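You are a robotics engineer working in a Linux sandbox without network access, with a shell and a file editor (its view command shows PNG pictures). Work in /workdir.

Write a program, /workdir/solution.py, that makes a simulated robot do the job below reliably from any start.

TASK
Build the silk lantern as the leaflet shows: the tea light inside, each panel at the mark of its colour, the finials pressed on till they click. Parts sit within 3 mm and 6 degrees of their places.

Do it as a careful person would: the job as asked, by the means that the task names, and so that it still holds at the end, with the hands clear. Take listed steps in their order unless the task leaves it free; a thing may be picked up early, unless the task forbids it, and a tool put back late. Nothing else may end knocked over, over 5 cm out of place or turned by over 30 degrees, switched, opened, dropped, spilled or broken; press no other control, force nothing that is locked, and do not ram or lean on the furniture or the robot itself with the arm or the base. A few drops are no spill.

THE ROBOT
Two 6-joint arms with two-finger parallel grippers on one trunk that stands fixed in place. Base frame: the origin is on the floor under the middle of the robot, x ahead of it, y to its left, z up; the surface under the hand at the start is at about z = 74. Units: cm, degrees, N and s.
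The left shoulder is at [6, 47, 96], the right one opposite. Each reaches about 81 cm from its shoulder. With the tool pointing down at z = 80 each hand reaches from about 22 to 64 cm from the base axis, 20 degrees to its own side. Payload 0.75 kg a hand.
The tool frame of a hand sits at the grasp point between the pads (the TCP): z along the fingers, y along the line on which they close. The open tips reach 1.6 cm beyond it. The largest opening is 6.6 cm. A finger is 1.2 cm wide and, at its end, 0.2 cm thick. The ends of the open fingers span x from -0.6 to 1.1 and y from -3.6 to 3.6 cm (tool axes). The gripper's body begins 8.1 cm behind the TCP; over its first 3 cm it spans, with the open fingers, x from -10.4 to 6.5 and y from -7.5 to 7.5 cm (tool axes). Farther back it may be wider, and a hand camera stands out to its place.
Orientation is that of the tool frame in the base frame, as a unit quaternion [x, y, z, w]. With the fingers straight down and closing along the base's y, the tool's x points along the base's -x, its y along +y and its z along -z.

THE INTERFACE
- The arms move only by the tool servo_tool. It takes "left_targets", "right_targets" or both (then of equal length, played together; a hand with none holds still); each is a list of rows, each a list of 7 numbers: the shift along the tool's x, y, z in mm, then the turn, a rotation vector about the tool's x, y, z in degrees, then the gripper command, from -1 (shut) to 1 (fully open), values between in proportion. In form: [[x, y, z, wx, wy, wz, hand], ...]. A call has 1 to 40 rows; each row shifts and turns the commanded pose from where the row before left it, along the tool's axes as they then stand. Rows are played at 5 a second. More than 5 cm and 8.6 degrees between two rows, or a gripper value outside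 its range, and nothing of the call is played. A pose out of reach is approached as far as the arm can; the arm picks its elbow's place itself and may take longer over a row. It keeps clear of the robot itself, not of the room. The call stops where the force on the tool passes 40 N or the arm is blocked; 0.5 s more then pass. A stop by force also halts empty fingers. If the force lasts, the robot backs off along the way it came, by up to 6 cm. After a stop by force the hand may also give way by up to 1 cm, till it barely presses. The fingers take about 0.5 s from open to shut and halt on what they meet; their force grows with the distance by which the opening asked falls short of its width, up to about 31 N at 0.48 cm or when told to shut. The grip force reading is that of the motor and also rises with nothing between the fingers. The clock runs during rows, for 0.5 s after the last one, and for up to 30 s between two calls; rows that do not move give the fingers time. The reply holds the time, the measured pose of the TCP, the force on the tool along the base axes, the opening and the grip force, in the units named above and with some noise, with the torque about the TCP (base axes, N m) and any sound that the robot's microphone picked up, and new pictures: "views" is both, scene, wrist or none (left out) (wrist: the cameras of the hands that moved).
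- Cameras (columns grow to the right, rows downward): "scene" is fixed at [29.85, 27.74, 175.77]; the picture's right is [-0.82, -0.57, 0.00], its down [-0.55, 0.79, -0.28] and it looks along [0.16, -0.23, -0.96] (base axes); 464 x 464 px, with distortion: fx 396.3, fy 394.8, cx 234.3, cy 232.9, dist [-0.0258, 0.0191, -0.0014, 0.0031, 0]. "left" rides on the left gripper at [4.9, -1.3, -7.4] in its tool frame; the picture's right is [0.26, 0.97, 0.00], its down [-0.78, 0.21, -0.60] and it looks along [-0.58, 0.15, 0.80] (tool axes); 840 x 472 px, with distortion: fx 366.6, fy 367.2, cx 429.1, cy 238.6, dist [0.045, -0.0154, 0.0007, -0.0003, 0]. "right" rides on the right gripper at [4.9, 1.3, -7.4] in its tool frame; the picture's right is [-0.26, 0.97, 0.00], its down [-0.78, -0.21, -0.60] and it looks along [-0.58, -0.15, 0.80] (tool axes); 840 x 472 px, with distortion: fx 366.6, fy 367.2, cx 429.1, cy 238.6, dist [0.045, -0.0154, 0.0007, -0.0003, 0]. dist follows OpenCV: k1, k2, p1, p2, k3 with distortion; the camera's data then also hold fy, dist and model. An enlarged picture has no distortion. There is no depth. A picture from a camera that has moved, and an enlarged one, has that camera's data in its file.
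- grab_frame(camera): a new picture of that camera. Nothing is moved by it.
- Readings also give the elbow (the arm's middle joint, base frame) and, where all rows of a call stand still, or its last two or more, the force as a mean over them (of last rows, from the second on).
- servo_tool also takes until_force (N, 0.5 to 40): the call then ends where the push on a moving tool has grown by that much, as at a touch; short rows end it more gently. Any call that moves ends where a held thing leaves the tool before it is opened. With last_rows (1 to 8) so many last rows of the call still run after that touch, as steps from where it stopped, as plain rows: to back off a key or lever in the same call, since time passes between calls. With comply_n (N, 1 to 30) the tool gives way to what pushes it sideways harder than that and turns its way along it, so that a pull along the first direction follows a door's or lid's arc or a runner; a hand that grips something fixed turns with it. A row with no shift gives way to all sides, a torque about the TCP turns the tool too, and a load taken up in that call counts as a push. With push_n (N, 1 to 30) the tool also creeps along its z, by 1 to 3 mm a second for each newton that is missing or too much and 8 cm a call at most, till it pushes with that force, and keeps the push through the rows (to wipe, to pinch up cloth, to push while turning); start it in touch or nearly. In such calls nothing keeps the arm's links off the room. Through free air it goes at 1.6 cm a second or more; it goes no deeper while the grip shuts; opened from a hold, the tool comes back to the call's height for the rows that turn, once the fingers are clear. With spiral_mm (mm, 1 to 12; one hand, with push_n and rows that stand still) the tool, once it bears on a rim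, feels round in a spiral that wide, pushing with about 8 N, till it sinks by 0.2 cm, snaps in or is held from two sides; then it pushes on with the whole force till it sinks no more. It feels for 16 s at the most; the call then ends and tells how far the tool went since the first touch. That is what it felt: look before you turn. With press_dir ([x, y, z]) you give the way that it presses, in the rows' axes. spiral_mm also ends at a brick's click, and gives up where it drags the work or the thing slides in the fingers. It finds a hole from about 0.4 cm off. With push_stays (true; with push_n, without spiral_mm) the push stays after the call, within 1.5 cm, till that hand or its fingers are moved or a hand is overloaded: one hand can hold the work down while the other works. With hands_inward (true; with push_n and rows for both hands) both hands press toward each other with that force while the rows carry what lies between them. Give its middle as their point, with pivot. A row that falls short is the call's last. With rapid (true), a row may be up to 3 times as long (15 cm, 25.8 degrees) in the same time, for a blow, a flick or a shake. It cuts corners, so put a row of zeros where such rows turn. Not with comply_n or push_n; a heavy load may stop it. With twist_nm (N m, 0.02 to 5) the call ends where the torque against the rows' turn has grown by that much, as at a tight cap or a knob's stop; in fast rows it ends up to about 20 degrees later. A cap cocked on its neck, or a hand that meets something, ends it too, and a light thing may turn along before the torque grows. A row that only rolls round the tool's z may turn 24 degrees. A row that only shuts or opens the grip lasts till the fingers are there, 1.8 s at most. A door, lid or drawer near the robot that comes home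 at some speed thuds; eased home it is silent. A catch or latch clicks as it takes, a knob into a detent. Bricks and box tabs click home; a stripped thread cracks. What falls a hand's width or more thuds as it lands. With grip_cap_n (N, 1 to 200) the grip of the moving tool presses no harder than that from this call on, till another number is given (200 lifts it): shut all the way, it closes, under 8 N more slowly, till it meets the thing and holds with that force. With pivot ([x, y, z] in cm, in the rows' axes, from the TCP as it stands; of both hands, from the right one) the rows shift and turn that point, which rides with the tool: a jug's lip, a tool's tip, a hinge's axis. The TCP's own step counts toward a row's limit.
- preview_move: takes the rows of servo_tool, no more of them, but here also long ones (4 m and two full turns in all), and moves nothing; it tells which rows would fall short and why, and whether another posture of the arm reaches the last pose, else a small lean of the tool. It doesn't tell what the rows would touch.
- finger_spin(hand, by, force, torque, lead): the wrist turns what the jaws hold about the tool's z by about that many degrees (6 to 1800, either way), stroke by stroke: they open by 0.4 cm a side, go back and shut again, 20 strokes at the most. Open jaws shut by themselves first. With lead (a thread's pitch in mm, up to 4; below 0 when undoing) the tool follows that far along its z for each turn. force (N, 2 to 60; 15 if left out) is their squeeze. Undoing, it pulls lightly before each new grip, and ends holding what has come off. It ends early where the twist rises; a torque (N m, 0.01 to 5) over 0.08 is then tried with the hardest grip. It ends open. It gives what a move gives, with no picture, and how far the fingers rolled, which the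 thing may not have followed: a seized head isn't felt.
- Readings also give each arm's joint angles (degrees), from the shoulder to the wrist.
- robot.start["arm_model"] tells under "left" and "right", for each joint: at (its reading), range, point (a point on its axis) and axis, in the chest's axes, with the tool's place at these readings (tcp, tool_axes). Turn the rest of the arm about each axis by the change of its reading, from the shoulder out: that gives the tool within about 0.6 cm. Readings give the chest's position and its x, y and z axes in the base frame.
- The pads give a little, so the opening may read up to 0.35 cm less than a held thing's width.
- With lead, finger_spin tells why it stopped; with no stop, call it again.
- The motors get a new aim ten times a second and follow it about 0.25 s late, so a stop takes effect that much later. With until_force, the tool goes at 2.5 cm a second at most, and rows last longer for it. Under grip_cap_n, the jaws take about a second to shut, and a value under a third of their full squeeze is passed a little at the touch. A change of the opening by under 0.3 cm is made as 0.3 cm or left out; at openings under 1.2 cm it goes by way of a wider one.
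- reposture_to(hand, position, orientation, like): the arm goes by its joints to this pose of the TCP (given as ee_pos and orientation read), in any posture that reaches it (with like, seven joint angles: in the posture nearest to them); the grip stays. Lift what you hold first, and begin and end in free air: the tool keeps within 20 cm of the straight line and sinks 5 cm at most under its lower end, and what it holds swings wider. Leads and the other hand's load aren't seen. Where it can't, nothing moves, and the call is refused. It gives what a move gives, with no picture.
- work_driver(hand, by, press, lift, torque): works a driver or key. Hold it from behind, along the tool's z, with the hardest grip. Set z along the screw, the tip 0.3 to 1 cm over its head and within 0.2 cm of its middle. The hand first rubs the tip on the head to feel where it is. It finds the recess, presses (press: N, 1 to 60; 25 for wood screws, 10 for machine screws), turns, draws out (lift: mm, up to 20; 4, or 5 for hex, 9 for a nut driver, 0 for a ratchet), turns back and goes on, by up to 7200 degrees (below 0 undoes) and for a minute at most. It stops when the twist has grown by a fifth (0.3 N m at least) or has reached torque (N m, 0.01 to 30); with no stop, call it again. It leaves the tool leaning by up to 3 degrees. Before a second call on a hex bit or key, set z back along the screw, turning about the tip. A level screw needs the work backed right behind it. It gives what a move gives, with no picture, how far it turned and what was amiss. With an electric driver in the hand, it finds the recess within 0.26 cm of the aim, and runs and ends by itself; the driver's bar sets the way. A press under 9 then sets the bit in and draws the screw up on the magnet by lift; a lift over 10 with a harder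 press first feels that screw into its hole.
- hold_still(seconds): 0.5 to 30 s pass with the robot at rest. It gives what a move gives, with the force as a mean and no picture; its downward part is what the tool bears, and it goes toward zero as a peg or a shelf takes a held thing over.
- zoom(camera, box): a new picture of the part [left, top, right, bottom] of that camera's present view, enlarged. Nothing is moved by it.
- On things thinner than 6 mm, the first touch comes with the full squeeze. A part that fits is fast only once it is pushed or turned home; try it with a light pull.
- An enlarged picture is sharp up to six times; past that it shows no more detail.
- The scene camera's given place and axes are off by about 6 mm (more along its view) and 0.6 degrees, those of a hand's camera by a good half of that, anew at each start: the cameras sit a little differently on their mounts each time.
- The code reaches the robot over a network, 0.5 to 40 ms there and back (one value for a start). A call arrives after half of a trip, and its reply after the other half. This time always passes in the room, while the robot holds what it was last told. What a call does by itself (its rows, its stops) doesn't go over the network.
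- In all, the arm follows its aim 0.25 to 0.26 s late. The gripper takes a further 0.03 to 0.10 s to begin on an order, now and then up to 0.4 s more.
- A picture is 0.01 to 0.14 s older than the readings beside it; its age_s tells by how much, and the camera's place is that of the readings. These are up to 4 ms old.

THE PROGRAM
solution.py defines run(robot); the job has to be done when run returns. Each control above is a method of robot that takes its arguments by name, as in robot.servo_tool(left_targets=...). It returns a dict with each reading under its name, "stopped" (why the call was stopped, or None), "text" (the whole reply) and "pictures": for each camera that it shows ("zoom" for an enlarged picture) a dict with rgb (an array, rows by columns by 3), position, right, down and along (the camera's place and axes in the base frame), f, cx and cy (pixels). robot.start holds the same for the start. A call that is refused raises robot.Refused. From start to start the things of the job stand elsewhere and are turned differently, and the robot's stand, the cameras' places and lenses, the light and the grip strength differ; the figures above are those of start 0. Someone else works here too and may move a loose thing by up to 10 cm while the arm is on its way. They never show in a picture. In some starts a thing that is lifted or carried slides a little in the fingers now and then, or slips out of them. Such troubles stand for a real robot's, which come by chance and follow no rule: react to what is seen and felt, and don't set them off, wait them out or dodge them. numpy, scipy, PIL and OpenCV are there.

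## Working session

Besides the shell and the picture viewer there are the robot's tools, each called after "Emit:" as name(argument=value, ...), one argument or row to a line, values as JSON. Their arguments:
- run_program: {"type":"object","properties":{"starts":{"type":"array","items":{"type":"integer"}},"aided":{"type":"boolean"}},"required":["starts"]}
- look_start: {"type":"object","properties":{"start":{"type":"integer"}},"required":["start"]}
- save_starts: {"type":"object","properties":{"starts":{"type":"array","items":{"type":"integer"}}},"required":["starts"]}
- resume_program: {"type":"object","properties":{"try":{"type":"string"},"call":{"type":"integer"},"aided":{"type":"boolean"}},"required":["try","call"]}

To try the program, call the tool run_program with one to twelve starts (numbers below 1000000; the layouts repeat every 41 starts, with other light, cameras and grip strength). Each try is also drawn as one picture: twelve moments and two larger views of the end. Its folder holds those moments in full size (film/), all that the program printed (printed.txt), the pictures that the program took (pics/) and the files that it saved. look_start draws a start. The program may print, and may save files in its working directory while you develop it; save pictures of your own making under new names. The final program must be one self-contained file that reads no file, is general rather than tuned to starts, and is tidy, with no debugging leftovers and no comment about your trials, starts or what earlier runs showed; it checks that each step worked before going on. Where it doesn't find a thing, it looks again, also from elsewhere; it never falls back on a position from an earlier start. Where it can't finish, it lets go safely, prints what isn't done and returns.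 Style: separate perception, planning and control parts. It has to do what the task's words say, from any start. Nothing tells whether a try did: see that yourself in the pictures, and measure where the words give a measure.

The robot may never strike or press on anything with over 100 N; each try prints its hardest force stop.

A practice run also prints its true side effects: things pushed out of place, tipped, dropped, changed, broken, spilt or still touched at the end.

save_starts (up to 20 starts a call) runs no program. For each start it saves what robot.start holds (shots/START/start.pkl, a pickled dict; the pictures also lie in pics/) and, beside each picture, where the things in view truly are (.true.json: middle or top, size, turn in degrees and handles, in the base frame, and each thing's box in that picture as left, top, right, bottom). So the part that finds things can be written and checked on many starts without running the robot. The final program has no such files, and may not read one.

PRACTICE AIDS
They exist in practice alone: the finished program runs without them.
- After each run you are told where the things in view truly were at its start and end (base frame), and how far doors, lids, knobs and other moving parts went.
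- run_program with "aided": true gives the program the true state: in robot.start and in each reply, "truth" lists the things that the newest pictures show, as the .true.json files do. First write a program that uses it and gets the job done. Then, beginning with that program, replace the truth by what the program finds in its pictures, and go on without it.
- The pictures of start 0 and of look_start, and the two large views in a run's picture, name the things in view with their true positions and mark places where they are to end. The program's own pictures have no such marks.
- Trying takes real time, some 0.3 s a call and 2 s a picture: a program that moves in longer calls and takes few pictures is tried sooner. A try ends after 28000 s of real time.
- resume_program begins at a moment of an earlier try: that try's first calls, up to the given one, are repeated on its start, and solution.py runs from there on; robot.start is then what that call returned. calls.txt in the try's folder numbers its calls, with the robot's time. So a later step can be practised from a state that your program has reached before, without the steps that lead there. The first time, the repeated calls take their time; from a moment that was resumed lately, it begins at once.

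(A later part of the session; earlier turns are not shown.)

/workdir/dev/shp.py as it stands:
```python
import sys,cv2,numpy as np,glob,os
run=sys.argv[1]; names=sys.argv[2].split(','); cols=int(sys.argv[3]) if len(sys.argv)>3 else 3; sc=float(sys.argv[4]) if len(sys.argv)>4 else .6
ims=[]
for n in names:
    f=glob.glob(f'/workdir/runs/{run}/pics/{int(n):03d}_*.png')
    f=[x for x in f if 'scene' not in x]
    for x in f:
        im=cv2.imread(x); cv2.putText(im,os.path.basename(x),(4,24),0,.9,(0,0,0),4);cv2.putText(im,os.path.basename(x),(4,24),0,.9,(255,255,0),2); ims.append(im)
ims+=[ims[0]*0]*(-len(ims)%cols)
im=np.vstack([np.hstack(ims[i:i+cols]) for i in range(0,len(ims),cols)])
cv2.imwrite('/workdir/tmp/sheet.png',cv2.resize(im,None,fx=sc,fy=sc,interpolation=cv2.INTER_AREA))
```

View /workdir/tmp/sheet.png

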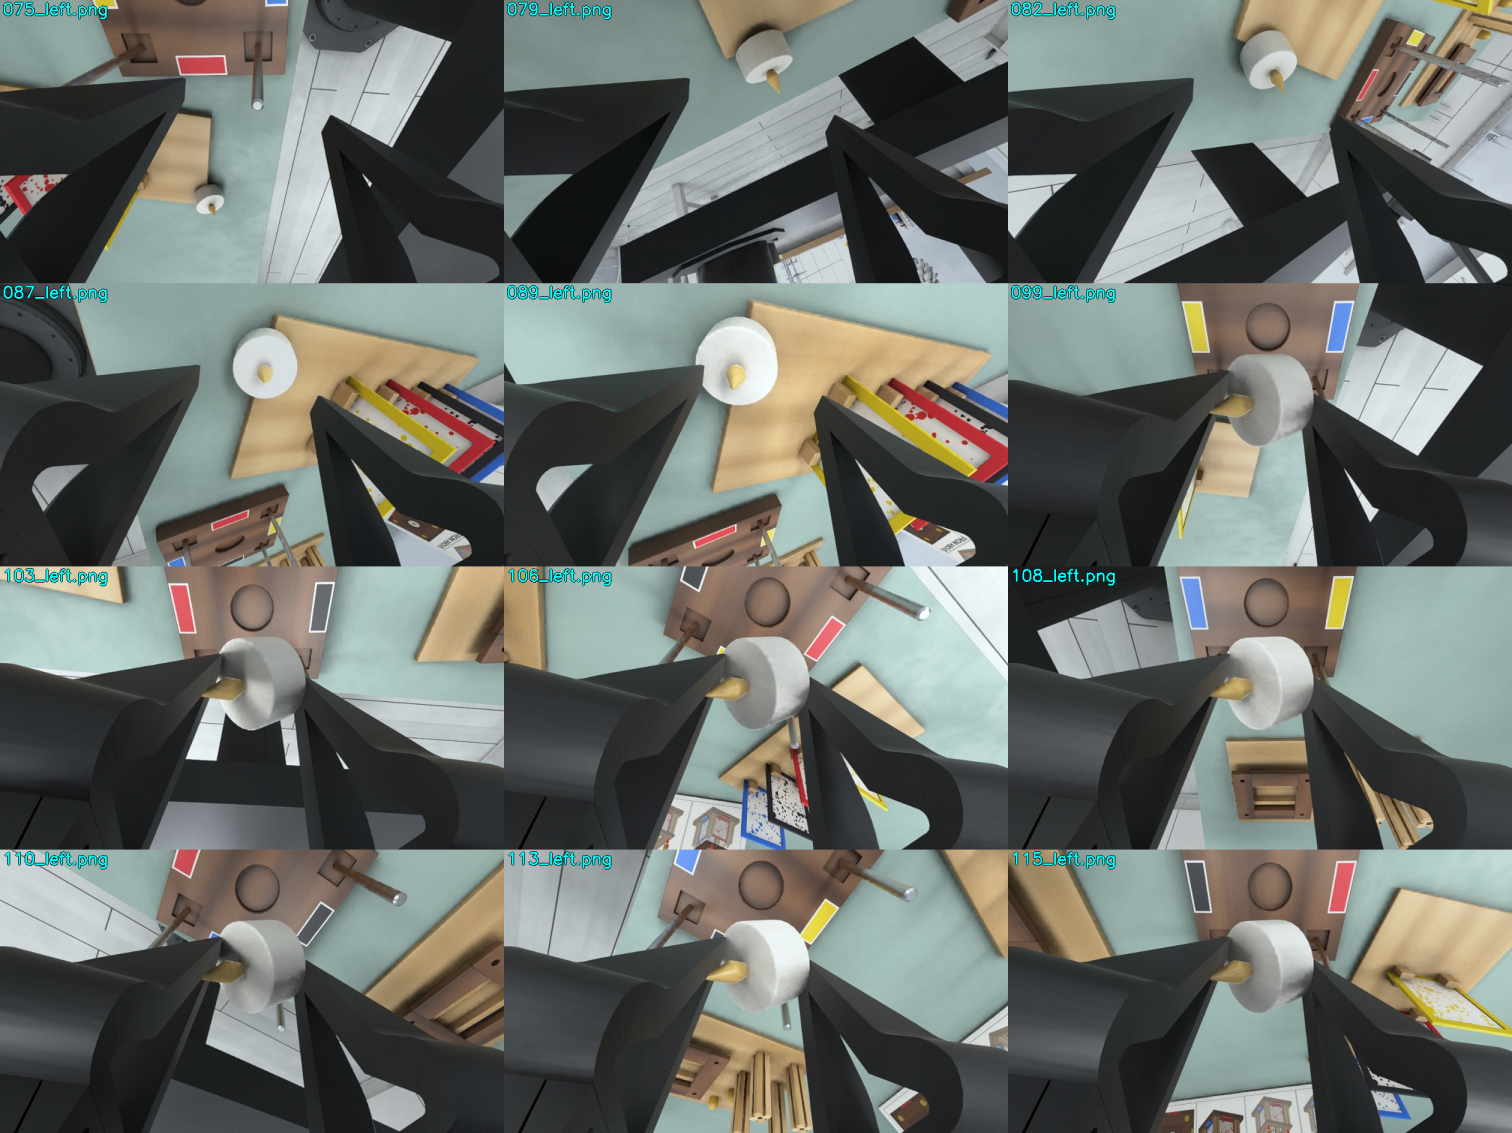

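View /workdir/runs/049_start7224/film.png

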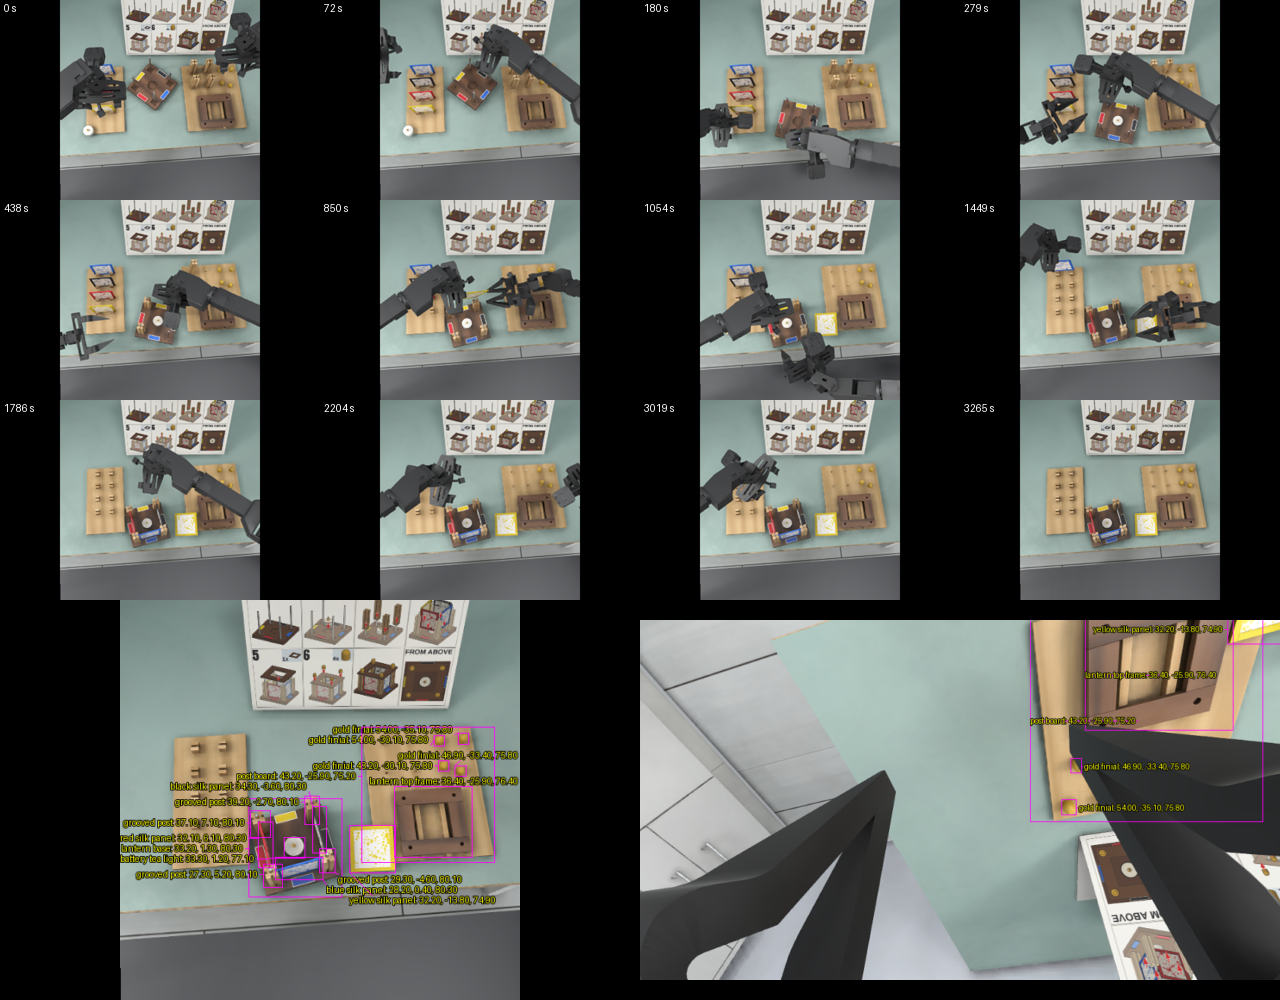

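```bash
cd /workdir; cat runs/049_start7224/printed.txt | head -12; ls runs/049_start7224/pics/*.png | xargs -n1 basename | sed 's/.png//' | tr '\n' ' '; wc -l runs/049_start7224/calls.txt; cat src/g_control.py
```

```text
Trouble: the hand does not settle
Trouble: the yellow panel has moved in the fingers
Trouble: out of reach
Trouble: the yellow panel has moved in the fingers
Trouble: the yellow panel has slipped out of the fingers
Trouble: the panel is not to be found
Trouble: the panel is not to be found
Trouble: the panel is not to be found
Trouble: the panel is not to be found
Trouble: the panel is not to be found
Trouble: the panel is not to be found
Trouble: the panel is not to be found
000_left 000_right 000_scene 006_left 009_left 013_left 017_left 022_right 025_right 029_right 033_right 037_right 043_right 048_right 051_right 063_right 067_left 073_left 078_left 082_left 084_left 095_left 098_left 1000_right 1003_left 1006_left 1009_left 100_left 1012_left 1015_right 1018_right 1021_left 1025_left 1028_right 1031_right 1034_left 1037_left 1042_right 1045_right 1048_right 1051_right 1055_left 1058_left 1061_left 1064_left 1068_right 1071_right 1074_left 1077_left 1080_right 1083_right 1088_left 1091_left 1095_right 1098_right 1101_right 1105_right 1109_left 110_left 1112_left 1115_left 1118_left 1121_right 1124_right 1127_left 1130_left 1133_right 1136_right 1141_left 1144_left 1147_right 1152_right 1155_right 1158_right 1162_left 1165_left 1168_left 1171_left 1174_right 1177_right 1180_left 1183_left 1186_right 1189_right 118_left 1192_left 1195_left 1201_right 1204_right 1207_right 1210_right 1214_left 1217_left 1220_left 1223_left 1226_right 1229_right 122_left 1232_left 1235_left 1238_right 1241_right 1247_left 1250_left 1254_right 1257_right 1260_right 1263_right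 1267_left 126_right 1270_left 1273_left 1276_left 1279_right 1282_right 1285_left 1288_left 128_right 1291_right 1294_right 1298_left 1301_left 1306_right 1309_right 1312_right 1315_right 1319_left 1322_left 1325_left 1328_left 1331_right 1334_right 1337_left 1340_left 1343_right 1346_right 1349_left 1353_left 1358_right 1361_right 1364_right 1367_right 1371_left 1374_left 1377_left 1380_left 1383_right 1386_right 1389_left 1392_left 1395_right 1398_right 1401_left 1404_left 1410_right 1413_right 1416_right 1419_right 141_left 1423_left 1426_left 1429_left 142_right 1432_left 1435_right 1438_right 1441_left 1444_left 1447_right 1450_right 1455_left 1458_left 145_left 1463_right 1466_right 1469_right 146_right 1472_right 1476_left 1479_left 1482_left 1485_left 1488_right 1491_right 1494_left 1497_left 1500_right 1503_right 1507_left 1510_left 1514_right 1517_right 1520_right 1523_right 1528_left 1531_left 1534_left 1537_left 1540_right 1543_right 1546_left 1549_left 1552_right 1555_right 1559_left 1562_left 1566_right 1569_right 1572_right 1575_right 1579_left 1582_left 1585_left 1588_left 1592_right 1595_right 1598_left 1601_left 1604_right 1607_right 1610_left 1613_left 1618_right 1621_right 1624_right 1627_right 1631_left 1634_left 1637_left 1640_left 1643_right 1646_right 1649_left 1652_left 1655_right 1658_right 1664_left 1667_left 1670_right 1674_right 1677_right 1680_right 1684_left 1687_left 1690_left 1693_left 1696_right 1699_right 169_left 1702_left 1705_left 1708_right 170_right 1711_right 1715_left 1718_left 1722_right 1725_right 1728_right 1731_right 1736_left 1739_left 1742_left 1745_left 1748_right 1753_right 1756_right 1759_right 1762_left 1765_left 180_left 181_right 185_left 186_right 190_right 192_right 203_left 204_right 206_left 207_right 235_left 236_right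 247_left 248_right 252_left 253_right 258_right 260_right 270_left 271_right 273_left 274_right 286_left 287_right 297_left 298_right 302_left 303_right 308_right 310_right 319_left 320_right 323_left 324_right 345_left 346_right 355_left 356_right 360_left 361_right 367_left 369_left 379_left 383_left 385_left 395_right 396_left 398_right 399_left 401_right 402_left 499_right 500_left 506_right 507_left 509_right 510_left 512_right 513_left 534_right 535_left 538_right 539_left 546_right 547_left 550_right 551_left 553_right 554_left 573_right 574_left 581_right 582_left 584_right 585_left 587_right 588_left 627_left 630_left 634_right 637_right 640_right 643_right 647_left 651_left 654_left 657_left 660_right 663_right 666_left 669_left 672_right 676_right 679_left 681_left 692_right 693_left 695_right 696_left 698_right 699_left 724_right 725_left 733_right 734_left 738_right 739_left 743_left 746_left 751_right 754_right 757_right 760_right 764_left 767_left 770_left 773_left 776_right 779_right 783_left 786_left 789_right 792_right 795_left 797_left 808_right 810_left 812_right 813_left 815_right 816_left 843_right 844_left 854_right 855_left 859_right 860_left 865_left 868_left 873_right 876_right 879_right 882_right 886_left 889_left 892_left 895_left 899_right 903_right 906_right 909_right 912_left 915_left 918_left 920_left 932_right 933_left 935_right 936_left 938_right 939_left 965_right 966_left 973_right 974_left 978_right 979_left 983_left 987_left 991_right 994_right 997_right 1694 runs/049_start7224/calls.txt


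# =============================================================================
# Control
# =============================================================================

class Arm:
    """Moves one arm. Each joint is commanded ahead of its goal by what its friction holds back."""

    # How far the command leads each joint while that moves down and while it moves up.
    LEADS = np.array([[-.18, -2.3, -.6, -.07, -.27, -.1], [.18, 0, .3, .07, .2, .1]]) * DEG
    WAIST_SLACK = .06 * DEG

    def __init__(self, robot, scene, limb):
        self.robot, self.scene, self.limb = robot, scene, limb
        self.leads, self.senses = self.LEADS.copy(), np.zeros(6, int)
        self.opening, self.command = Gripper.OPEN, limb.joints
        self.adrift = False

    def call(self, control, **arguments):
        try:
            reply = control(**arguments)
        except self.robot.Refused as refusal:
            raise Trouble(f"a move was refused: {refusal}") from None
        self.scene.read(reply)
        return reply

    def synchronise(self):
        """Makes the robot's commanded pose a known one. Close to the robot's body that has to wait."""
        kinematics, self.command, self.adrift = self.limb.kinematics, self.limb.joints, True
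        pose = kinematics.tool(self.command)
        with suppress(Trouble):
            self.call(self.robot.reposture_to, hand=self.limb.name, position=pose[:3, 3].tolist(),
                      orientation=Rotation.from_matrix(pose[:3, :3]).as_quat().tolist(),
                      like=kinematics.to_readings(self.command).tolist())
            self.adrift = False

    def lead(self, joints):
        lead = self.leads[self.senses, range(6)]
        reach = norm(self.limb.kinematics.wrist(self.limb.kinematics.tool(joints))[:2])
        lead[1] -= (reach - 50) * (.045, .015)[self.senses[1]] * DEG
        return lead

    def play(self, commands, **options):
        """Sends joint commands as rows. The reply to the last call is returned."""
        kinematics, steps = self.limb.kinematics, []
        for before, after in zip([self.command, *commands], commands):
            size = np.abs(step_between(kinematics.tool(before), kinematics.tool(after)))
            count = 1 + int(max(norm(size[:3]) / 4.7, norm(size[3:]) / (8.2 * DEG)))
            steps += list(np.linspace(before, after, count + 1)[1:])
        for first in range(0, len(steps), 40):
            batch = steps[first:first + 40]
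            poses = [kinematics.tool(joints) for joints in (self.command, *batch)]
            moves = [inverse(before) @ after for before, after in zip(poses, poses[1:])]
            rows = [np.r_[10 * move[:3, 3], rotvec(move[:3, :3]) / DEG, 2 * self.opening / Gripper.OPEN - 1]
                    for move in moves]
            targets = {self.limb.name + "_targets": np.round(rows, 7).tolist()}
            reply = self.call(self.robot.servo_tool, **targets, **options)
            self.command = batch[-1]
            if (reply["stopped"] or any("out of reach" in name for name in reply)
                    or np.abs(self.command - self.limb.joints).max() > 15 * DEG):
                self.synchronise()
                return {**reply, "stopped": reply["stopped"] or "fell short"}
        return reply

    def follow(self, path, carry_on=False, **options):
        """Takes the joints along a path, one posture a row. False if the move was stopped.

        To carry on is to keep the present lead in every joint that does not turn back.
        """
        before = turning_points = self.limb.joints
        commands, bias = [], carry_on * (self.command - before - self.lead(before))
        for joints in path:
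            ahead = (joints - turning_points) * (2 * self.senses - 1)
            reverse = ahead < -.05 * DEG
            self.senses = np.where(reverse, 1 - self.senses, self.senses)
            turning_points = np.where(reverse | (ahead > 0), joints, turning_points)
            bias = np.where(reverse, 0, bias)
            commands.append(joints + self.lead(joints) + bias)
        if self.play(commands, **options)["stopped"]:
            return False
        error = self.command - self.limb.joints - self.lead(self.limb.joints)
        if np.abs(error - bias).max() > 1.2 * DEG:  # dev
            self.note("LAG", error / DEG, bias / DEG, self.limb.force)
        if np.abs(error - bias).max() > 3.5 * DEG:
            self.synchronise()
            return False
        moved = (self.limb.joints - before) * (2 * self.senses - 1) > .15 * DEG
        error = .6 * np.clip(error, -.6 * DEG, .6 * DEG) * moved
        self.leads[self.senses, range(6)] += error
        self.leads[1 - self.senses, range(6)] += error / 2
        return True

    @staticmethod
    def eased(seconds):
        """The parts of a move that are done after each row, with a soft start and end."""
        count = max(1, int(np.ceil(5 * seconds)))
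        times = np.arange(1, count + 1) / count
        return (times + 3 * times * times * (3 - 2 * times)) / 4

    def travel(self, postures, speed=13.):
        """Goes through joint postures, pausing at each of them."""
        path, here = [], self.limb.joints
        for posture in postures:
            step = step_between(self.limb.tool_at(here), self.limb.tool_at(posture))
            seconds = .4 + max(norm(step[:3]) / speed, np.abs(posture - here).max() / (30 * DEG))
            path += [here + part * (posture - here) for part in self.eased(seconds)] + [posture]
            here = posture
        if not self.follow(path):
            raise Trouble("the arm met something on its way")
        if self.adrift:
            self.synchronise()

    def glide(self, goal, speed=4., **options):
        """Moves the tool in a straight line. False if the move was stopped."""
        start = self.limb.tool.pose()
        step = step_between(start, goal)
        parts = self.eased(.2 + (norm(step[:3]) + 10 * norm(step[3:])) / speed)
        path = self.limb.joints_for(np.array([nudged(start, part * step) for part in parts]))
        if np.isnan(path).any():
            raise Trouble("out of reach")
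        return self.follow(path, **options)

    def shift(self, shift, rows=1, **options):
        """Shifts the command without turning it."""
        kinematics = self.limb.kinematics
        start = kinematics.tool(self.command)
        path = kinematics.solve(np.array([shifted(start, shift * (k + 1) / rows) for k in range(rows)]))
        if np.isnan(path).any():
            raise Trouble("out of reach")
        return not self.play(path, **options)["stopped"]

    def hover(self, node, goal, *heights):
        """Takes what rides with the tool through some heights over a pose."""
        tool = goal @ inverse(node.pose()) @ self.limb.tool.pose()
        for k, height in enumerate(heights):
            if not self.glide(self.limb.above(tool, height), carry_on=k > 0):
                raise Trouble("the hand met something")

    def home_in(self, node, goal, tolerance):
        """Lowers what rides with the tool to just over a pose, by small shifts that close the gap.

        The elbow's friction turns a shift outward into a drop inward, so the way leads inward only.
        """
        limb, restarts = self.limb, 0
        for count in range(80):
            outward, sideways, reach = limb.bearings()
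            error = step_between(node.pose(), goal)
            out, side, height = error[:3] @ outward, error[:3] @ sideways, -error[2]
            allowed = tolerance * (1 + restarts / 4 + max(count - 25, 0) / 40)
            aligned = np.hypot(out, side) < allowed
            self.note("home", np.r_[out * 10, side * 10, height * 10, error[3:] / DEG].round(1))
            if aligned and -.1 < height < .22:
                return height
            give = .7 * max((limb.kinematics.wrist(limb.tool.pose())[2]) / reach, 0)
            if height < .08 or out > .8 * allowed + give * (height - .15) or norm(error[3:]) > (1 + restarts / 3) * DEG:
                restarts += 1
                self.hover(node, goal, 2.5, 1.3)
                continue
            descent = np.clip(height - (.12 if aligned else .35) + 2 * min(out, 0), 0, .25)
            slack = max(self.WAIST_SLACK - np.sign(side) * (self.command - limb.joints)[0], 0) * reach
            self.shift(outward * np.clip(.7 * out, -.12, give * descent) - EZ * descent
                       + sideways * (.8 * side + np.sign(side) * slack * (abs(side) > allowed / 2)))
        raise Trouble("the hand does not settle")

    def reach(self, goal):
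        """Lowers the tool from just over a pose onto it, or till it touches; it need not hit the pose exactly."""
        least = np.inf
        for _ in range(6):
            error, least = step_between(self.limb.tool.pose(), goal)[:3], min(least, self.limb.force[2])
            self.note("reach", (error * 10).round(1), self.limb.force)
            if error[2] > -.08 or self.limb.force[2] > max(least + 6, 9):
                return
            outward = self.limb.bearings()[0]
            error -= outward * (max(error @ outward, 0) + .3 * min(error @ outward, 0))
            if not self.shift(error * (.8, .8, .8 if error[2] > -.3 else .55), 2):
                raise Trouble("the hand met something")

    def stroke(self, depth, speed=1., **options):
        """Moves the command straight down, and tells how far the tool has followed."""
        start = self.limb.tool.pose()
        self.shift(-EZ * depth, 1 + int(abs(depth) / speed * 5), **options)
        return (start - self.limb.tool.pose())[2, 3]

    def feel_around(self):
        """Feels in a small spiral for where the held part goes down, under a light push."""
        down = -self.limb.kinematics.tool(self.command)[2, :3]
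        if not self.play([self.command] * 3, push_n=8, spiral_mm=5, press_dir=down.tolist())["stopped"]:
            self.synchronise()

    def press(self, force, steps):
        """Pushes down till a click is heard, and eases off again.

        Only a straight push snaps a part home, and the joints' friction adds a push to the side.
        So the hand rocks inward and outward as far as the part gives.
        """
        start, sense, rocked = self.limb.tool.pose(), -1, 0
        outward, sideways, _ = self.limb.bearings()
        for _ in range(steps):
            drift = (self.limb.tool.pose() - start)[:3, 3]
            self.note("press", np.r_[drift @ outward, drift @ sideways, drift[2], rocked] * 10, np.r_[self.limb.force @ outward, self.limb.force @ sideways, self.limb.force[2]], self.scene.clicked)
            if self.scene.clicked or norm(drift) > .8:
                break
            if sense * (drift @ outward + .04) > .08 or sense * rocked > 1.5 or -sense * self.limb.force @ outward > 17:
                sense = -sense
            rocked += .2 * sense
            down = np.clip((force - self.limb.force[2]) / 10, -.2, .3)
            if not self.shift(.2 * sense * outward - .6 * (drift @ sideways) * sideways - down * EZ, 2):
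                break
        self.ease_off()

    def ease_off(self):
        self.glide(self.limb.tool.pose())

    def note(self, *words):
        pass

    def grip(self, opening, **options):
        self.opening = opening
        self.play([self.command] * 2, **options)

    def picture(self):
        return self.play([self.command], views="wrist")["pictures"][self.limb.name]
```

```bash
cd /workdir; cat src/f_planning.py
```

```text
# =============================================================================
# Planning
# =============================================================================

class Trouble(Exception):
    """A step did not go as planned."""


DOWN = np.diag([-1., 1, -1])


def grasp(point, tilt, depth):
    """A tool pose that closes along a thing's y, with `point` on the pads, `depth` from their tips.

    A positive tilt puts the camera on the hand's high side.
    """
    rotation = turn(EY * tilt * DEG) @ DOWN
    return pose_of(point - rotation @ (Gripper.PAD_MIDDLE, 0, Gripper.TIP - depth), rotation)


def backed(pose, distance):
    """A tool pose drawn back along the fingers."""
    return pose @ pose_of(-EZ * distance)


def raised(poses, height):
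    return pose_of(EZ * height) @ poses


def both_ways(*tilts):
    return sorted({*tilts, *(-tilt for tilt in tilts)})


# Per kind of part: its width in the grip, the opening to take it with, the squeeze that it bears,
# the lift that frees it, how far above its seat it first meets the lantern, the play that it has there,
# and its grasps with what each costs in sight or in risk when the part is put in.
Handling = namedtuple("Handling", "width opening squeeze lift entry play grasps")
FIRM = 200
HANDLING = {
    "base": Handling(.6, 2.6, FIRM, 1., 0, 0,
                     [(flat_pose(ROD_SPOT, ROD_SPOT, 0, k * np.pi / 4) @ grasp(EZ * z, tilt, .6), z / 4)
                      for z in (9, 12.2) for k in range(8) for tilt in (-25, 0, 15, 30, 45)]),
    "light": Handling(3.8, 5.4, 12, 1.5, PLATE_TOP - RECESS, .08,
                      [(grasp(EZ * 1.4, tilt, .55), 0) for tilt in both_ways(0, 10, 20, 30, 45, 90)]),
    "post": Handling(2.2, 4.2, FIRM, 1.5, ROD_TOP - SEAT, .06,
                     [(grasp(EZ * 8.2, tilt, .9), max(0, -8 - tilt, tilt - 20) / 15)
                      for tilt in both_ways(0, 8, 15, 22, 30, 38, 46, 54, 62, 90)]),
    "panel": Handling(.3, 2.4, FIRM, 2.5, SEAT + POST_HEIGHT - PLATE_TOP, .04,
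                      [(grasp(np.array([x, 0, 8.3]), tilt, .8), (x + 2) / 5 + max(0, -tilt) / 20)
                       for x in (-2, -1, 0, 1, 2) for tilt in both_ways(0, 10, 20, 30, 40)]),
    "frame": Handling(3.0, 4.4, FIRM, 1.5, ROD_TOP - SEAT - POST_HEIGHT, .06,
                      [(grasp(np.array([0, y, z]), tilt, depth), abs(tilt) / 20 + risk)
                       for z, depth, risk in ((0, .8, 0), (.45, .35, 5))
                       for y in (5.1, -5.1) for tilt in both_ways(0, 10, 20, 30)]),
    "finial": Handling(1.8, 3.2, FIRM, 1.5, ROD_TOP - SEAT - POST_HEIGHT - FRAME_THICK, .06,
                       [(grasp(EZ * .9, tilt, .65 - min(abs(tilt), 80) / 300), max(0, tilt + 20) / 30)
                        for tilt in both_ways(0, 10, 20, 32, 45, 65, 90, 110)]
                       + [(spin(EX, side * np.pi / 2) @ grasp(EY * side * FINIAL_HEIGHT / 2, 0, .4), 0)
                          for side in (1, -1)])}
HOVER, APPROACH = 4.5, 2.5
# Poses at which the lower edge of the shut finger tips bears on the top of a finial.
PRESSES = np.array([grasp(EZ * FINIAL_HEIGHT, tilt, 0) @ pose_of(EX * .4 * np.sign(tilt))
                    for tilt in both_ways(0, 10, 20, 32)])


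class Obstacles:
    """Solid boxes and a floor, for measuring how much room is left around a set of balls."""

    # The robot's own deck and the columns of its arms.
    DECK_EDGE = np.array([17.8, 83.3])
    ROBOT = np.array([((0, 0, DECK_EDGE[1] - 20), (DECK_EDGE[0], 70, 20)),
                      ((6, 47, 96), (9, 9, 13)), ((6, -47, 96), (9, 9, 13))])

    def __init__(self, solids):
        solids = [*solids, (self.ROBOT, np.eye(4))]
        frames = np.array([pose @ pose_of(centre) for boxes, pose in solids for centre, _ in boxes])
        self.centres, self.axes = frames[:, :3, 3], frames[:, :3, :3]
        self.halves = np.array([half for boxes, _ in solids for _, half in boxes])

    def room(self, balls, pose, floor=TABLE):
        points, radii = carry(pose, balls[:, :3]), balls[:, 3]
        low, high = points.min(axis=0) - 4, points.max(axis=0) + 4
        extent = np.einsum("nij,nj->ni", np.abs(self.axes), self.halves)
        near = np.all((self.centres + extent > low) & (self.centres - extent < high), axis=1)
        outside = np.abs((points - self.centres[near, None]) @ self.axes[near]) - self.halves[near, None]
        distances = norm(np.maximum(outside, 0), axis=2) + np.minimum(outside.max(axis=2), 0)
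        return min(np.min(distances - radii, initial=3), np.min(points[:, 2] - radii) - floor)


# One carry: the arm, the turn under which the thing is taken, the grasp, the pose to bring it to,
# which of the goals that is (None for a stop on the way), and the cost of all that is still to do.
Leg = namedtuple("Leg", "limb variant grasp target goal cost")


class Planner:
    """Chooses where to look from, how to take and bring the parts, and the ways between."""

    RELAY, TRAIL = 4., 24.
    # Strain counts for more at a seat, which may turn out to be a little farther off than it seemed.
    CARE = 2.
    CLEAR_HEIGHT = TABLE + 15.5

    def __init__(self, scene, eyes):
        self.scene, self.eyes = scene, eyes
        self.stands, self.blocked, self.setbacks, self.bad_sites, self.homes, self.lane = {}, {}, [], [], {}, []

    def shun(self, tool):
        """Notes a tool pose at which something went wrong, so that others are tried first."""
        self.setbacks = [*self.setbacks[-5:], tool]

    @staticmethod
    def strain(limb, tools):
        """Grows as the joints near their limits, the arm is stretched or the hand nears the robot's deck."""
        margin = limb.kinematics.margin(limb.joints_for(tools))
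        spare = np.maximum(limb.kinematics.SPAN - norm(limb.kinematics.wrist(tools), axis=-1), 0)
        beyond = np.maximum(tools[..., ::2, :] @ Gripper.BACK.T - Obstacles.DECK_EDGE[:, None], 0)
        off_deck = norm(beyond, axis=-2).min(axis=-1)
        return np.where((margin > 0) & (off_deck > 3),
                        np.exp(-np.abs(margin) / (7 * DEG)) + 3 * np.exp(-spare / .9) + np.exp(3 - off_deck), np.inf)

    def effort(self, limb, tools, rise, care=1.):
        """The cost of working at tool poses, from which the hand has to rise and to draw back."""
        tilt = np.arccos(np.clip(-tools[..., 2, 2], -1, 1))
        cost, down = np.full(tilt.shape, np.inf), tilt < 63.5 * DEG
        tools = tools[down]
        cost[down] = (tilt[down] / (30 * DEG)) ** 2 + care * np.max(
            [self.strain(limb, poses) for poses in (tools, raised(tools, rise), backed(tools, HOVER))], axis=0)
        for setback in self.setbacks:
            cost[down] += 2 * np.exp(-np.sum(((tools - setback) * (2, 2, 2, .5)) ** 2, axis=(1, 2)))
        return cost

    @staticmethod
    def hand_fits(obstacles, tool, opening, rise, floor=TABLE, least=0.):
        balls = Gripper.balls(opening)
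        poses = [tool, *(backed(tool, back) for back in (1.5, 3, HOVER)),
                 *(raised(tool, height) for height in np.arange(rise, 0, -2.5))]
        return all(obstacles.room(balls, pose, floor) > least for pose in poses)

    def footing(self, thing, tools, opening):
        """A cost for grasps whose finger tips come down lower than a board, but not over bare table."""
        tips = np.array([(Gripper.PAD_MIDDLE, side * (opening / 2 + .1), Gripper.TIP) for side in (1, -1)])
        tips = tips @ tools[..., :3, :3].swapaxes(-1, -2) + tools[..., None, :3, 3]
        room = self.eyes.read_cells(self.room_on_table(thing, 1)[1], tips)
        return np.sum((tips[..., 2] < TABLE + BOARD_THICK + .2) * np.exp(-room / .5), axis=-1)

    # ---- Carrying -------------------------------------------------------------------------------

    def room_on_table(self, but, rim=5):
        """For each cell of the table, the distance to the nearest one that may not be bare."""
        cells, bare = table_grid(self.eyes.CELL), self.eyes.bare_table()
        outlines = [(carry(thing.pose(), thing.shape.point), thing is but)
                    for thing in self.scene.known() if thing.parent is None]
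        outlines += [(carry(rack, box_balls(*RACK, 30, 0)[:, :3]), False) for rack in self.lane]
        for points, freed in sorted(outlines, key=lambda outline: not outline[1]):
            hull = cv2.convexHull(np.round((points[:, 1::-1] - cells[0, 0, 1::-1]) / self.eyes.CELL).astype(np.int32))
            cv2.fillConvexPoly(bare, hull, int(freed))
            if freed:
                cv2.polylines(bare, [hull], True, 1, rim)
        return cells, cv2.distanceTransform(np.pad(bare, 1), cv2.DIST_L2, 5)[1:-1, 1:-1] * self.eyes.CELL

    def stops(self, thing):
        """Poses on the bare table at which a thing can be set down to be taken anew."""
        (cells, room), shape = self.room_on_table(thing), thing.shape
        on_its_side = abs(thing.pose()[2, 2]) < .75
        points = cells[room > 2 + (shape.radius if on_its_side else np.abs(shape.point[:, :2]).max() * 1.4)]
        reaches = np.array([norm((points - limb.kinematics.shoulder)[:, :2], axis=1)
                            for limb in self.scene.limbs.values()])
        near = points[np.argsort(np.abs(reaches.min(axis=0) - 47) + .15 * norm(points - thing.centre(), axis=1))]
        shared = points[np.argsort(reaches.max(axis=0))]
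        points = np.vstack([near[distinct(near, 7, 12)], shared[distinct(shared, 4, 6)]])
        stops = [flat_pose(*point, yaw * DEG) for point in points for yaw in ((0,) if shape.round else (0, 30, 60))]
        if on_its_side:
            side = lying(shape.height, HANDLING[thing.kind].width / 2)
            stops += [flat_pose(*point, yaw * DEG) @ side for point in points[:4] for yaw in range(0, 360, 45)]
        return stops + (self.scene.rails if thing is self.scene.frame else [])

    @staticmethod
    def headroom(thing):
        """How high over its seat a part is clear of the lantern."""
        return max(HANDLING[thing.kind].entry + APPROACH, ROD_TOP + 1 - SEATS[thing.kind][0][2, 3])

    def lift(self, thing):
        """How far a part has to be lifted to come free."""
        return self.headroom(thing) if thing.parent is self.scene.base else HANDLING[thing.kind].lift

    @staticmethod
    def present_grasp(thing):
        """Which of its grasps comes nearest to how a part is held."""
        return np.argmin([norm(each - inverse(thing.local)) for each, _ in HANDLING[thing.kind].grasps])

    def carrying(self, thing, goals):
        """The next leg of the best way to bring a thing to one of the goal poses."""
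        scene, handling, symmetries = self.scene, HANDLING[thing.kind], thing.shape.symmetries
        limbs, holder = list(scene.limbs.values()), scene.holder(thing)
        grasps, handicaps = map(list, zip(*handling.grasps))
        if holder:
            grasps.append(inverse(thing.local))
            handicaps.append(handicaps[self.present_grasp(thing)])
        places = np.array([thing.pose(), *goals, *([] if thing.kind == "panel" else self.stops(thing))])
        is_goal = (np.arange(len(places)) > 0) & (np.arange(len(places)) <= len(goals))
        rises, cares = np.where(is_goal, self.headroom(thing), handling.lift), np.where(is_goal, self.CARE, 1)
        rises[0] = self.lift(thing)
        tools = (places[:, None] @ symmetries)[:, :, None] @ np.array(grasps)
        costs = np.array([[self.effort(limb, *place) for place in zip(tools, rises, cares)] for limb in limbs])
        costs[:, is_goal] += handicaps
        costs[:, 0] += self.footing(thing, tools[0], handling.opening)
        floors = np.minimum((thing.shape.point @ places[:, 2, :3].T).min(axis=0) + places[:, 2, 3], TABLE + BOARD_THICK)
        if holder:
            costs[..., -1][[limb is not holder for limb in limbs]] = costs[:, 0] = np.inf
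            costs[limbs.index(holder), 0, 0, -1] = 0
        obstacles, cleared = Obstacles(scene.solids(but=(thing, *limbs))), set()
        while True:
            least = costs.min(axis=2)
            legs = (least[:, :, None] + least[:, None]).transpose(1, 2, 0, 3).reshape(len(places), len(places), -1)
            to_go, prices = np.where(is_goal, 0, np.inf), legs.min(axis=2)
            for _ in range(2):
                to_go = np.where(is_goal, 0, self.RELAY + np.min(prices + to_go, axis=1))
            to_go[0] = np.inf
            cost, here, ends = np.min(prices[0] + to_go), 0, []
            if not np.isfinite(cost):
                raise Trouble(f"no way to bring the {thing.name} to its place")
            while not is_goal[here]:
                there = np.argmin(prices[here] + to_go)
                arm, hold = divmod(legs[here, there].argmin(), len(grasps))
                ends += [(arm, place, costs[arm, place, :, hold].argmin(), hold) for place in (here, there)]
                here = there
            for end in ends[bool(holder):]:
                _, place, variant, hold = end
                least_room = -.3 if holder and hold == len(grasps) - 1 else 0
                if end not in cleared and not self.hand_fits(obstacles, tools[place, variant, hold], handling.opening,
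                                                             rises[place], floors[place], least_room):
                    costs[:, place, variant, hold] = np.inf
                    break
                cleared.add(end)
            else:
                (arm, _, variant, hold), (_, place, turned, _) = ends[:2]
                return Leg(limbs[arm], symmetries[variant], grasps[hold], places[place] @ symmetries[turned],
                           place - 1 if is_goal[place] else None, cost)

    def pressing(self, finial):
        """The arm and the pose, in a finial's frame, with which to press on it."""
        limbs, holds = list(self.scene.limbs.values()), (finial.shape.symmetries[:, None] @ PRESSES).reshape(-1, 4, 4)
        tools, obstacles = finial.pose() @ holds, Obstacles(self.scene.solids(but=(finial, *limbs)))
        costs = np.array([self.effort(limb, tools, APPROACH) for limb in limbs])
        for arm, hold in zip(*np.unravel_index(np.argsort(costs, axis=None), costs.shape)):
            if np.isfinite(costs[arm, hold]) and self.hand_fits(obstacles, tools[hold], 0, APPROACH):
                return limbs[arm], holds[hold]
        raise Trouble("no way to press on the finial")

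    # ---- The place of the base ------------------------------------------------------------------

    def blocked_holds(self, thing, holds):
        """Infinite for each hold at which the hand would meet the lantern as it stands in this part's step."""
        if thing.kind not in self.blocked:
            scene, seat = self.scene, SEATS[thing.kind][0]
            shapes = {each.kind: each.shape for each in scene.things}
            solids = [(shapes[kind].boxes, each) for kind in STEPS[1:STEPS.index(thing.kind) + 1]
                      for each in SEATS[kind] if each is not seat]
            lantern = Obstacles([(boxes, raised(shifted(pose, 60 * EX), TABLE))
                                 for boxes, pose in [(scene.base.shape.boxes, np.eye(4)), *solids]])
< truncated lines 263-282 >
...um(picks, picks.min() + 1.5 * self.RELAY)
            goals, extras = bases @ seat, self.blocked_holds(thing, holds) + handicaps
            tools = goals[:, None, None] @ holds
            puts = np.array([np.min(self.effort(limb, tools, self.headroom(thing), self.CARE) + extras, axis=1)
                             for limb in limbs])
            shoulder = min((limb.kinematics.shoulder for limb in limbs), key=lambda point: norm(point - thing.centre()))
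            total += weight * np.minimum((picks[:, None] + puts).min(axis=(0, 2)),
                                         norm((goals[:, :3, 3] - shoulder)[:, :2], axis=1).clip(50) - 35)
        for site in self.bad_sites:
            total += 20 * np.exp(-(norm((bases - site)[:, :2, 3], axis=1) / 3) ** 2)
        return total

    def trails(self, corner, count):
        """Random ways of one rod with two straight legs each, and how the base would trail behind it."""
        base, rng = self.scene.base.pose(), self.eyes.rng
        rod = carry(base, SEATS["post"][corner][:3, 3])[:2]
        ends = rng.uniform((22, -18), (base[0, 3] + 8, 20), (count, 2))
        bends = (rod + ends) / 2 + rng.normal(size=(count, 2)) * rng.uniform(0, 5, (count, 1))
        rods = np.concatenate([np.linspace(rod + 0 * ends, bends, 10, endpoint=False), np.linspace(bends, ends, 11)])
        headings = [np.full(count, np.arctan2(*(rod - base[:2, 3])[::-1]))]
        for dx, dy in np.diff(rods, axis=0).transpose(0, 2, 1):
            headings.append(headings[-1] + (np.cos(headings[-1]) * dy - np.sin(headings[-1]) * dx) / self.TRAIL)
        headings = np.array(headings)[..., None]
        centres = rods - ROD_SPOT * 2 ** .5 * np.concatenate([np.cos(headings), np.sin(headings)], axis=-1)
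        cloud = np.concatenate([centres, headings - headings[0] + yaw_of(base)], axis=-1).transpose(1, 0, 2)
        return flat_poses(cloud.reshape(-1, 3), TABLE).reshape(count, -1, 4, 4)

    def sliding(self, jobs):
        """How a free hand can drag the base by a rod to where the arms reach it better, or None.

        The leg comes with the moves of the hand along the way.
        """
        scene, handling, room = self.scene, HANDLING["base"], self.room_on_table(self.scene.base)[1]
        limbs, start = scene.free_limbs(), scene.base.pose()
        rim = at_height(np.linspace(square(7.4), np.roll(square(7.4), 1, 0), 6, endpoint=False).reshape(-1, 2), 0)
        options = []
        for corner in range(4):
            ways = self.trails(corner, 1500)
            outlines = rim @ ways[..., :2, :3].swapaxes(-1, -2) + ways[..., None, :2, 3]
            space = self.eyes.read_cells(room, outlines).min(axis=2)
            fine = np.flatnonzero((space.min(axis=1) >= min(1.2, space[0, 0])) & (space[:, -1] > 1.4))
            fine = fine[np.argsort(ways[fine, -1, 0, 3] + .5 * np.abs(ways[fine, -1, 1, 3]))]
            ends = np.c_[ways[fine, -1, :2, 3], 12 * ways[fine, -1, :2, 0]]
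            options += [(corner, ways[k], space[k, -1]) for k in fine[distinct(ends, 1.3, 70)]]
        present, *costs = self.awkwardness(np.array([start, *(way[-1] for _, way, _ in options)]), jobs)
        costs = np.add(costs, [1 / space for *_, space in options])
        obstacles = Obstacles(scene.resting_solids())
        grasps, handicaps = map(np.array, zip(*handling.grasps))
        for k in np.argsort(costs)[:np.sum(costs < present - 1.5)]:
            corner, way, _ = options[k]
            shifts = ((way - start) @ SEATS["post"][corner])[:, :3, 3] * (1, 1, 0)
            moves = np.array([pose_of(shift) for shift in shifts])
            tools = start @ QUARTERS[corner] @ grasps
            prices = np.array([self.effort(limb, moves[::5, None] @ tools, HOVER).max(axis=0) + handicaps
                               for limb in limbs])
            for arm, hold in zip(*np.unravel_index(np.argsort(prices, axis=None), prices.shape)):
                if np.isfinite(prices[arm, hold]) and self.hand_fits(obstacles, tools[hold], handling.opening, 0):
                    return Leg(limbs[arm], QUARTERS[corner], grasps[hold], way[-1], None, costs[k]), moves
        return None

    # ---- The place of the rack ------------------------------------------------------------------

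    def racked(self):
        """The panels in the rack from near to far, the direction of their row, and how far it has been drawn."""
        panels = sorted((panel for panel in self.scene.panels.values() if panel.known and not panel.parent),
                        key=lambda panel: panel.centre()[0])
        if not panels:
            return [], EX, 0
        heading = wrapped(yaw_of(panels[0].pose()) + np.pi / 2, np.pi)
        row = np.array([np.cos(heading), np.sin(heading), 0])
        drawn = [(self.homes.setdefault(panel, panel.centre()) - panel.centre()) @ row for panel in panels]
        return panels, row, drawn[0]

    def drawing(self):
        """How to move the rack by its first panel, as that panel, its leg and the moves on the way, or None.

        The rack is drawn nearer if its last panel is hard to reach, and pushed back before the first one leaves it.
        """
        scene, handling, limbs = self.scene, HANDLING["panel"], list(self.scene.limbs.values())
        panels, row, drawn = self.racked()
        if not panels:
            return None
        first, last = panels[0], panels[-1]
        limb = min(limbs, key=lambda each: norm(each.kinematics.shoulder - last.centre()))
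        holds = (last.shape.symmetries[:, None] @ np.array([hold for hold, _ in handling.grasps])).reshape(-1, 4, 4)
        end = max(self.homes.values(), key=lambda home: home @ row)
        rack = flat_pose(*(end - (RACK_END + drawn) * row)[:2], TABLE, np.arctan2(row[1], row[0]))
        if first is last:
            shifts = np.arange(drawn, 2, -.5)
        else:
            around, lining = Obstacles(scene.solids(but=(*panels, scene.light, *limbs))), box_balls(*RACK, 1., 0)
            least_room, costs = min(.8, around.room(lining, rack, 0) - .3), {}
            for shift in np.arange(0, min(drawn - 9.5, -.1), -1):
                if around.room(lining, shifted(rack, shift * row), 0) < least_room:
                    break
                tools = shifted(last.pose(), shift * row) @ holds
                costs[shift] = self.effort(limb, tools, handling.lift).min() - shift / 5
            shifts = [shift for shift in sorted(costs, key=costs.get) if costs[0] > max(2.6, costs[shift] + .5)]
        obstacles = Obstacles(scene.solids(but=(first, *limbs)))
        for shift in shifts:
            moves = np.array([pose_of(part * shift * row) for part in np.linspace(0, 1, 9)])
            tools = (moves @ first.pose())[:, None] @ holds
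            prices = self.effort(limb, tools, handling.lift).max(axis=0) + np.abs(holds[:, 0, 3])
            for hold in np.argsort(prices)[:np.isfinite(prices).sum()]:
                if self.hand_fits(obstacles, tools[0, hold], handling.opening, 0):
                    self.lane.append(moves[-1] @ rack)
                    return first, Leg(limb, np.eye(4), holds[hold], moves[-1] @ first.pose(), None, prices[hold]), moves
        return None

    # ---- Ways -----------------------------------------------------------------------------------

    def load(self, limb, gap):
        """Balls around a hand and what it holds, in the tool frame, and what is in their way."""
        held, balls = self.scene.held(limb), [Gripper.balls(gap)]
        for thing in held:
            lining = np.vstack([box_balls(centre, half, .9, .2) for centre, half in thing.shape.boxes])
            balls.append(np.c_[carry(thing.local, lining[:, :3]), lining[:, 3]])
        return np.vstack(balls), Obstacles(self.scene.solids(but=(limb, *held)))

    def lifts(self, limb, joints, balls):
        """Postures above the given one, the first being itself, each with its lowest point."""
        tool, postures = limb.tool_at(joints), [joints]
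        inward = limb.kinematics.shoulder - tool[:3, 3]
        inward = np.r_[inward[:2], 0] / norm(inward[:2])
        amounts = np.arange(0, 16, 1.)
        for height in (3, 6, 9, 12, 15, 19):
            high = raised(tool, height)
            for poses in ([shifted(high, inward * amount) for amount in amounts],
                          [nudged(high, np.r_[0, 0, 0, np.cross(EZ, inward) * amount / 20]) for amount in amounts]):
                solutions = limb.joints_for(np.array(poses))
                fine = np.flatnonzero(limb.kinematics.margin(solutions) > 0)
                if len(fine) and not np.allclose(solutions[fine[0]], postures[-1]):
                    postures.append(solutions[fine[0]])
        return [(posture, np.min(carry(limb.tool_at(posture), balls[:, :3])[:, 2])) for posture in postures]

    def route(self, limb, goal, gap):
        """Joint postures that lead clear of everything to a tool pose, high up if it is far."""
        start, end = limb.joints, limb.joints_for(goal)
        if not limb.kinematics.margin(end) > -6 * DEG:
            raise Trouble("out of reach")
        balls, obstacles = self.load(limb, gap)
        ends = [(pose[:3, 3], obstacles.room(balls, pose)) for pose in (limb.tool.pose(), goal)]

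        def length(a, b):
            step = step_between(limb.tool_at(a), limb.tool_at(b))
            return norm(step[:3]) + 10 * np.abs(b - a).max()

        shortfalls = {}

        def shortfall(a, b):
            if (a.tobytes(), b.tobytes()) not in shortfalls:
                poses = [limb.tool_at(joints) for joints in np.linspace(a, b, 2 + int(length(a, b) / 1.2))]
                shortfalls[a.tobytes(), b.tobytes()] = max(
                    min(1.5, *(room - .15 + .2 * norm(pose[:3, 3] - point) for point, room in ends))
                    - obstacles.room(balls, pose) for pose in poses)
            return shortfalls[a.tobytes(), b.tobytes()]

        options = []
        ups, downs = self.lifts(limb, start, balls), self.lifts(limb, end, balls)
        for (first, low1), (second, low2) in itertools.product(ups, downs):
            span = norm((limb.tool_at(first) - limb.tool_at(second))[:2, 3])
            lowness = max(0, self.CLEAR_HEIGHT - low1) + max(0, self.CLEAR_HEIGHT - low2)
            way = [start, first, second, end]
            options.append((sum(map(length, way, way[1:])) + lowness * np.clip(span / 4 - 1, 0, 3), way))
        options = [way for _, way in sorted(options, key=lambda option: option[0])][:60]
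        for tolerance in (0, .5, 1.):
            for way in options:
                if all(shortfall(way[k], way[k + 1]) <= tolerance for k in (0, 2, 1)):
                    return [b for a, b in zip(way, way[1:]) if a is not b]
        raise Trouble("no clear way")

    # ---- Viewpoints -----------------------------------------------------------------------------

    def standpoints(self, limb):
        """Tool poses in reach, high above the table."""
        if limb.name not in self.stands:
            poses = np.array([
                pose_of(limb.kinematics.shoulder * (1, 1, 0)) @ spin(EZ, -limb.kinematics.side * bearing * DEG)
                @ pose_of((radius, 0, z)) @ spin(EY, -tilt * DEG) @ pose_of(rotation=DOWN)
                for bearing in range(-4, 70, 9) for radius in range(26, 63, 6) for z in (94, 101) for tilt in (0, 22)])
            poses = (poses[:, None] @ np.array([spin(EZ, k * np.pi / 6) for k in range(12)])).reshape(-1, 4, 4)
            fine = (self.strain(limb, poses) < .5) & (poses[:, 0, 3] > 22) & (poses[:, 0, 3] < 58)
            self.stands[limb.name] = poses[fine]
        return self.stands[limb.name]

    def sight(self, limb, tools, points):
        """How well each point is seen from each tool pose with the hand open, from 0 to 1."""
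        cameras, lens = tools @ limb.camera.local, self.eyes.lenses[limb.name]
        rays = (points - cameras[:, None, :3, 3]).astype(np.float32)
        local, distances = rays @ cameras[:, :3, :3].astype(np.float32), norm(rays, axis=2)
        shown = lens.shows(lens.project(local)) & (local[..., 2] > 3)
        return shown * (rays[..., 2] / distances) ** 2 / (1 + (distances / 38) ** 4)

    def viewpoint(self, limb, points, weights, used):
        """The tool pose with the best sight of the weighted points that differs from those used."""
        tools = self.standpoints(limb)
        worth = np.concatenate([self.sight(limb, part, points) @ weights for part in np.array_split(tools, 8)])
        joints = limb.joints_for(tools)
        worth /= 1 + .06 * np.abs(joints - limb.joints).max(axis=1)
        for view in used:
            if view.limb is limb:
                apart = norm((joints - view.joints) * [2, 2, 2, 1, 1, .5], axis=1)
                worth *= 1 - .6 * np.exp(-(apart / .5) ** 2)
        return tools[worth.argmax()], worth.max()

    def outlook(self, limb, points, other_eyes, distances, rises, hands=()):
        """A pose from which a hand sees some points near by and otherwise than other eyes do, or None.

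        The hands are the boxes and poses of the other hand while it works there.
        """
        lens, middle = self.eyes.lenses[limb.name], points.mean(axis=0)
        home = np.arctan2(*(limb.kinematics.shoulder - middle)[1::-1])
        aim = spin(EX, np.arctan2(100 - lens.centre[1], lens.focal[1]))
        cameras = np.array([
            pose_of(middle) @ spin(EZ, home + bearing * DEG) @ spin(EY, -rise * DEG) @ pose_of(EX * distance)
            @ spin(EY, -np.pi / 2) for bearing in range(-180, 180, 18) for rise in rises for distance in distances])
        rolls = np.array([spin(EZ, k * np.pi / 6) @ aim for k in range(12)])
        stands = (cameras[:, None] @ rolls).reshape(-1, 4, 4) @ inverse(limb.camera.local)
        stands = np.concatenate([[limb.tool.pose()], stands])
        stands = stands[self.strain(limb, stands) < .8]
        if hands:
            stands = stands[(stands[:, 1, 3] - middle[1]) * limb.kinematics.side > 7]
        eyes = (stands @ limb.camera.local)[:, :3, 3]
        rays = middle - eyes
        worth = np.min([norm(np.cross(rays, middle - eye), axis=1) / norm(middle - eye) for eye in other_eyes], axis=0)
        worth /= norm(rays, axis=1) ** 1.6
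        travel = np.abs(limb.joints_for(stands) - limb.joints).max(axis=1)
        worth *= (self.sight(limb, stands, points) > 0).mean(axis=1) ** 2 / (1 + .1 * travel + .5 * (travel > 1e-3))
        solids = self.scene.resting_solids()
        obstacles, balls = Obstacles([*solids, *hands]), Gripper.balls(Gripper.OPEN)
        for k in np.argsort(-worth)[:300]:
            hidden = np.any([blocked(carry(inverse(pose), eyes[k]), carry(inverse(pose), points), boxes, 0)
                             for boxes, pose in [*solids, *hands[:1]]], axis=0)
            if hidden.mean() < .3 and obstacles.room(balls, stands[k], TABLE + 1.5) > 2.5:
                return stands[k]
        return None
```

```bash
cd /workdir; python dev/shp.py 049_start7224 385,395,396,398,399,401,402,499,500,506,507,509,510,512,513,534,535,538 3 .6; cp tmp/sheet.png tmp/sheet_a.png;  python dev/shp.py 049_start7224 539,546,547,550,551,553,554,573,574,581,582,584,585,587,588,627 3 .6
```

```text
(no output)
```

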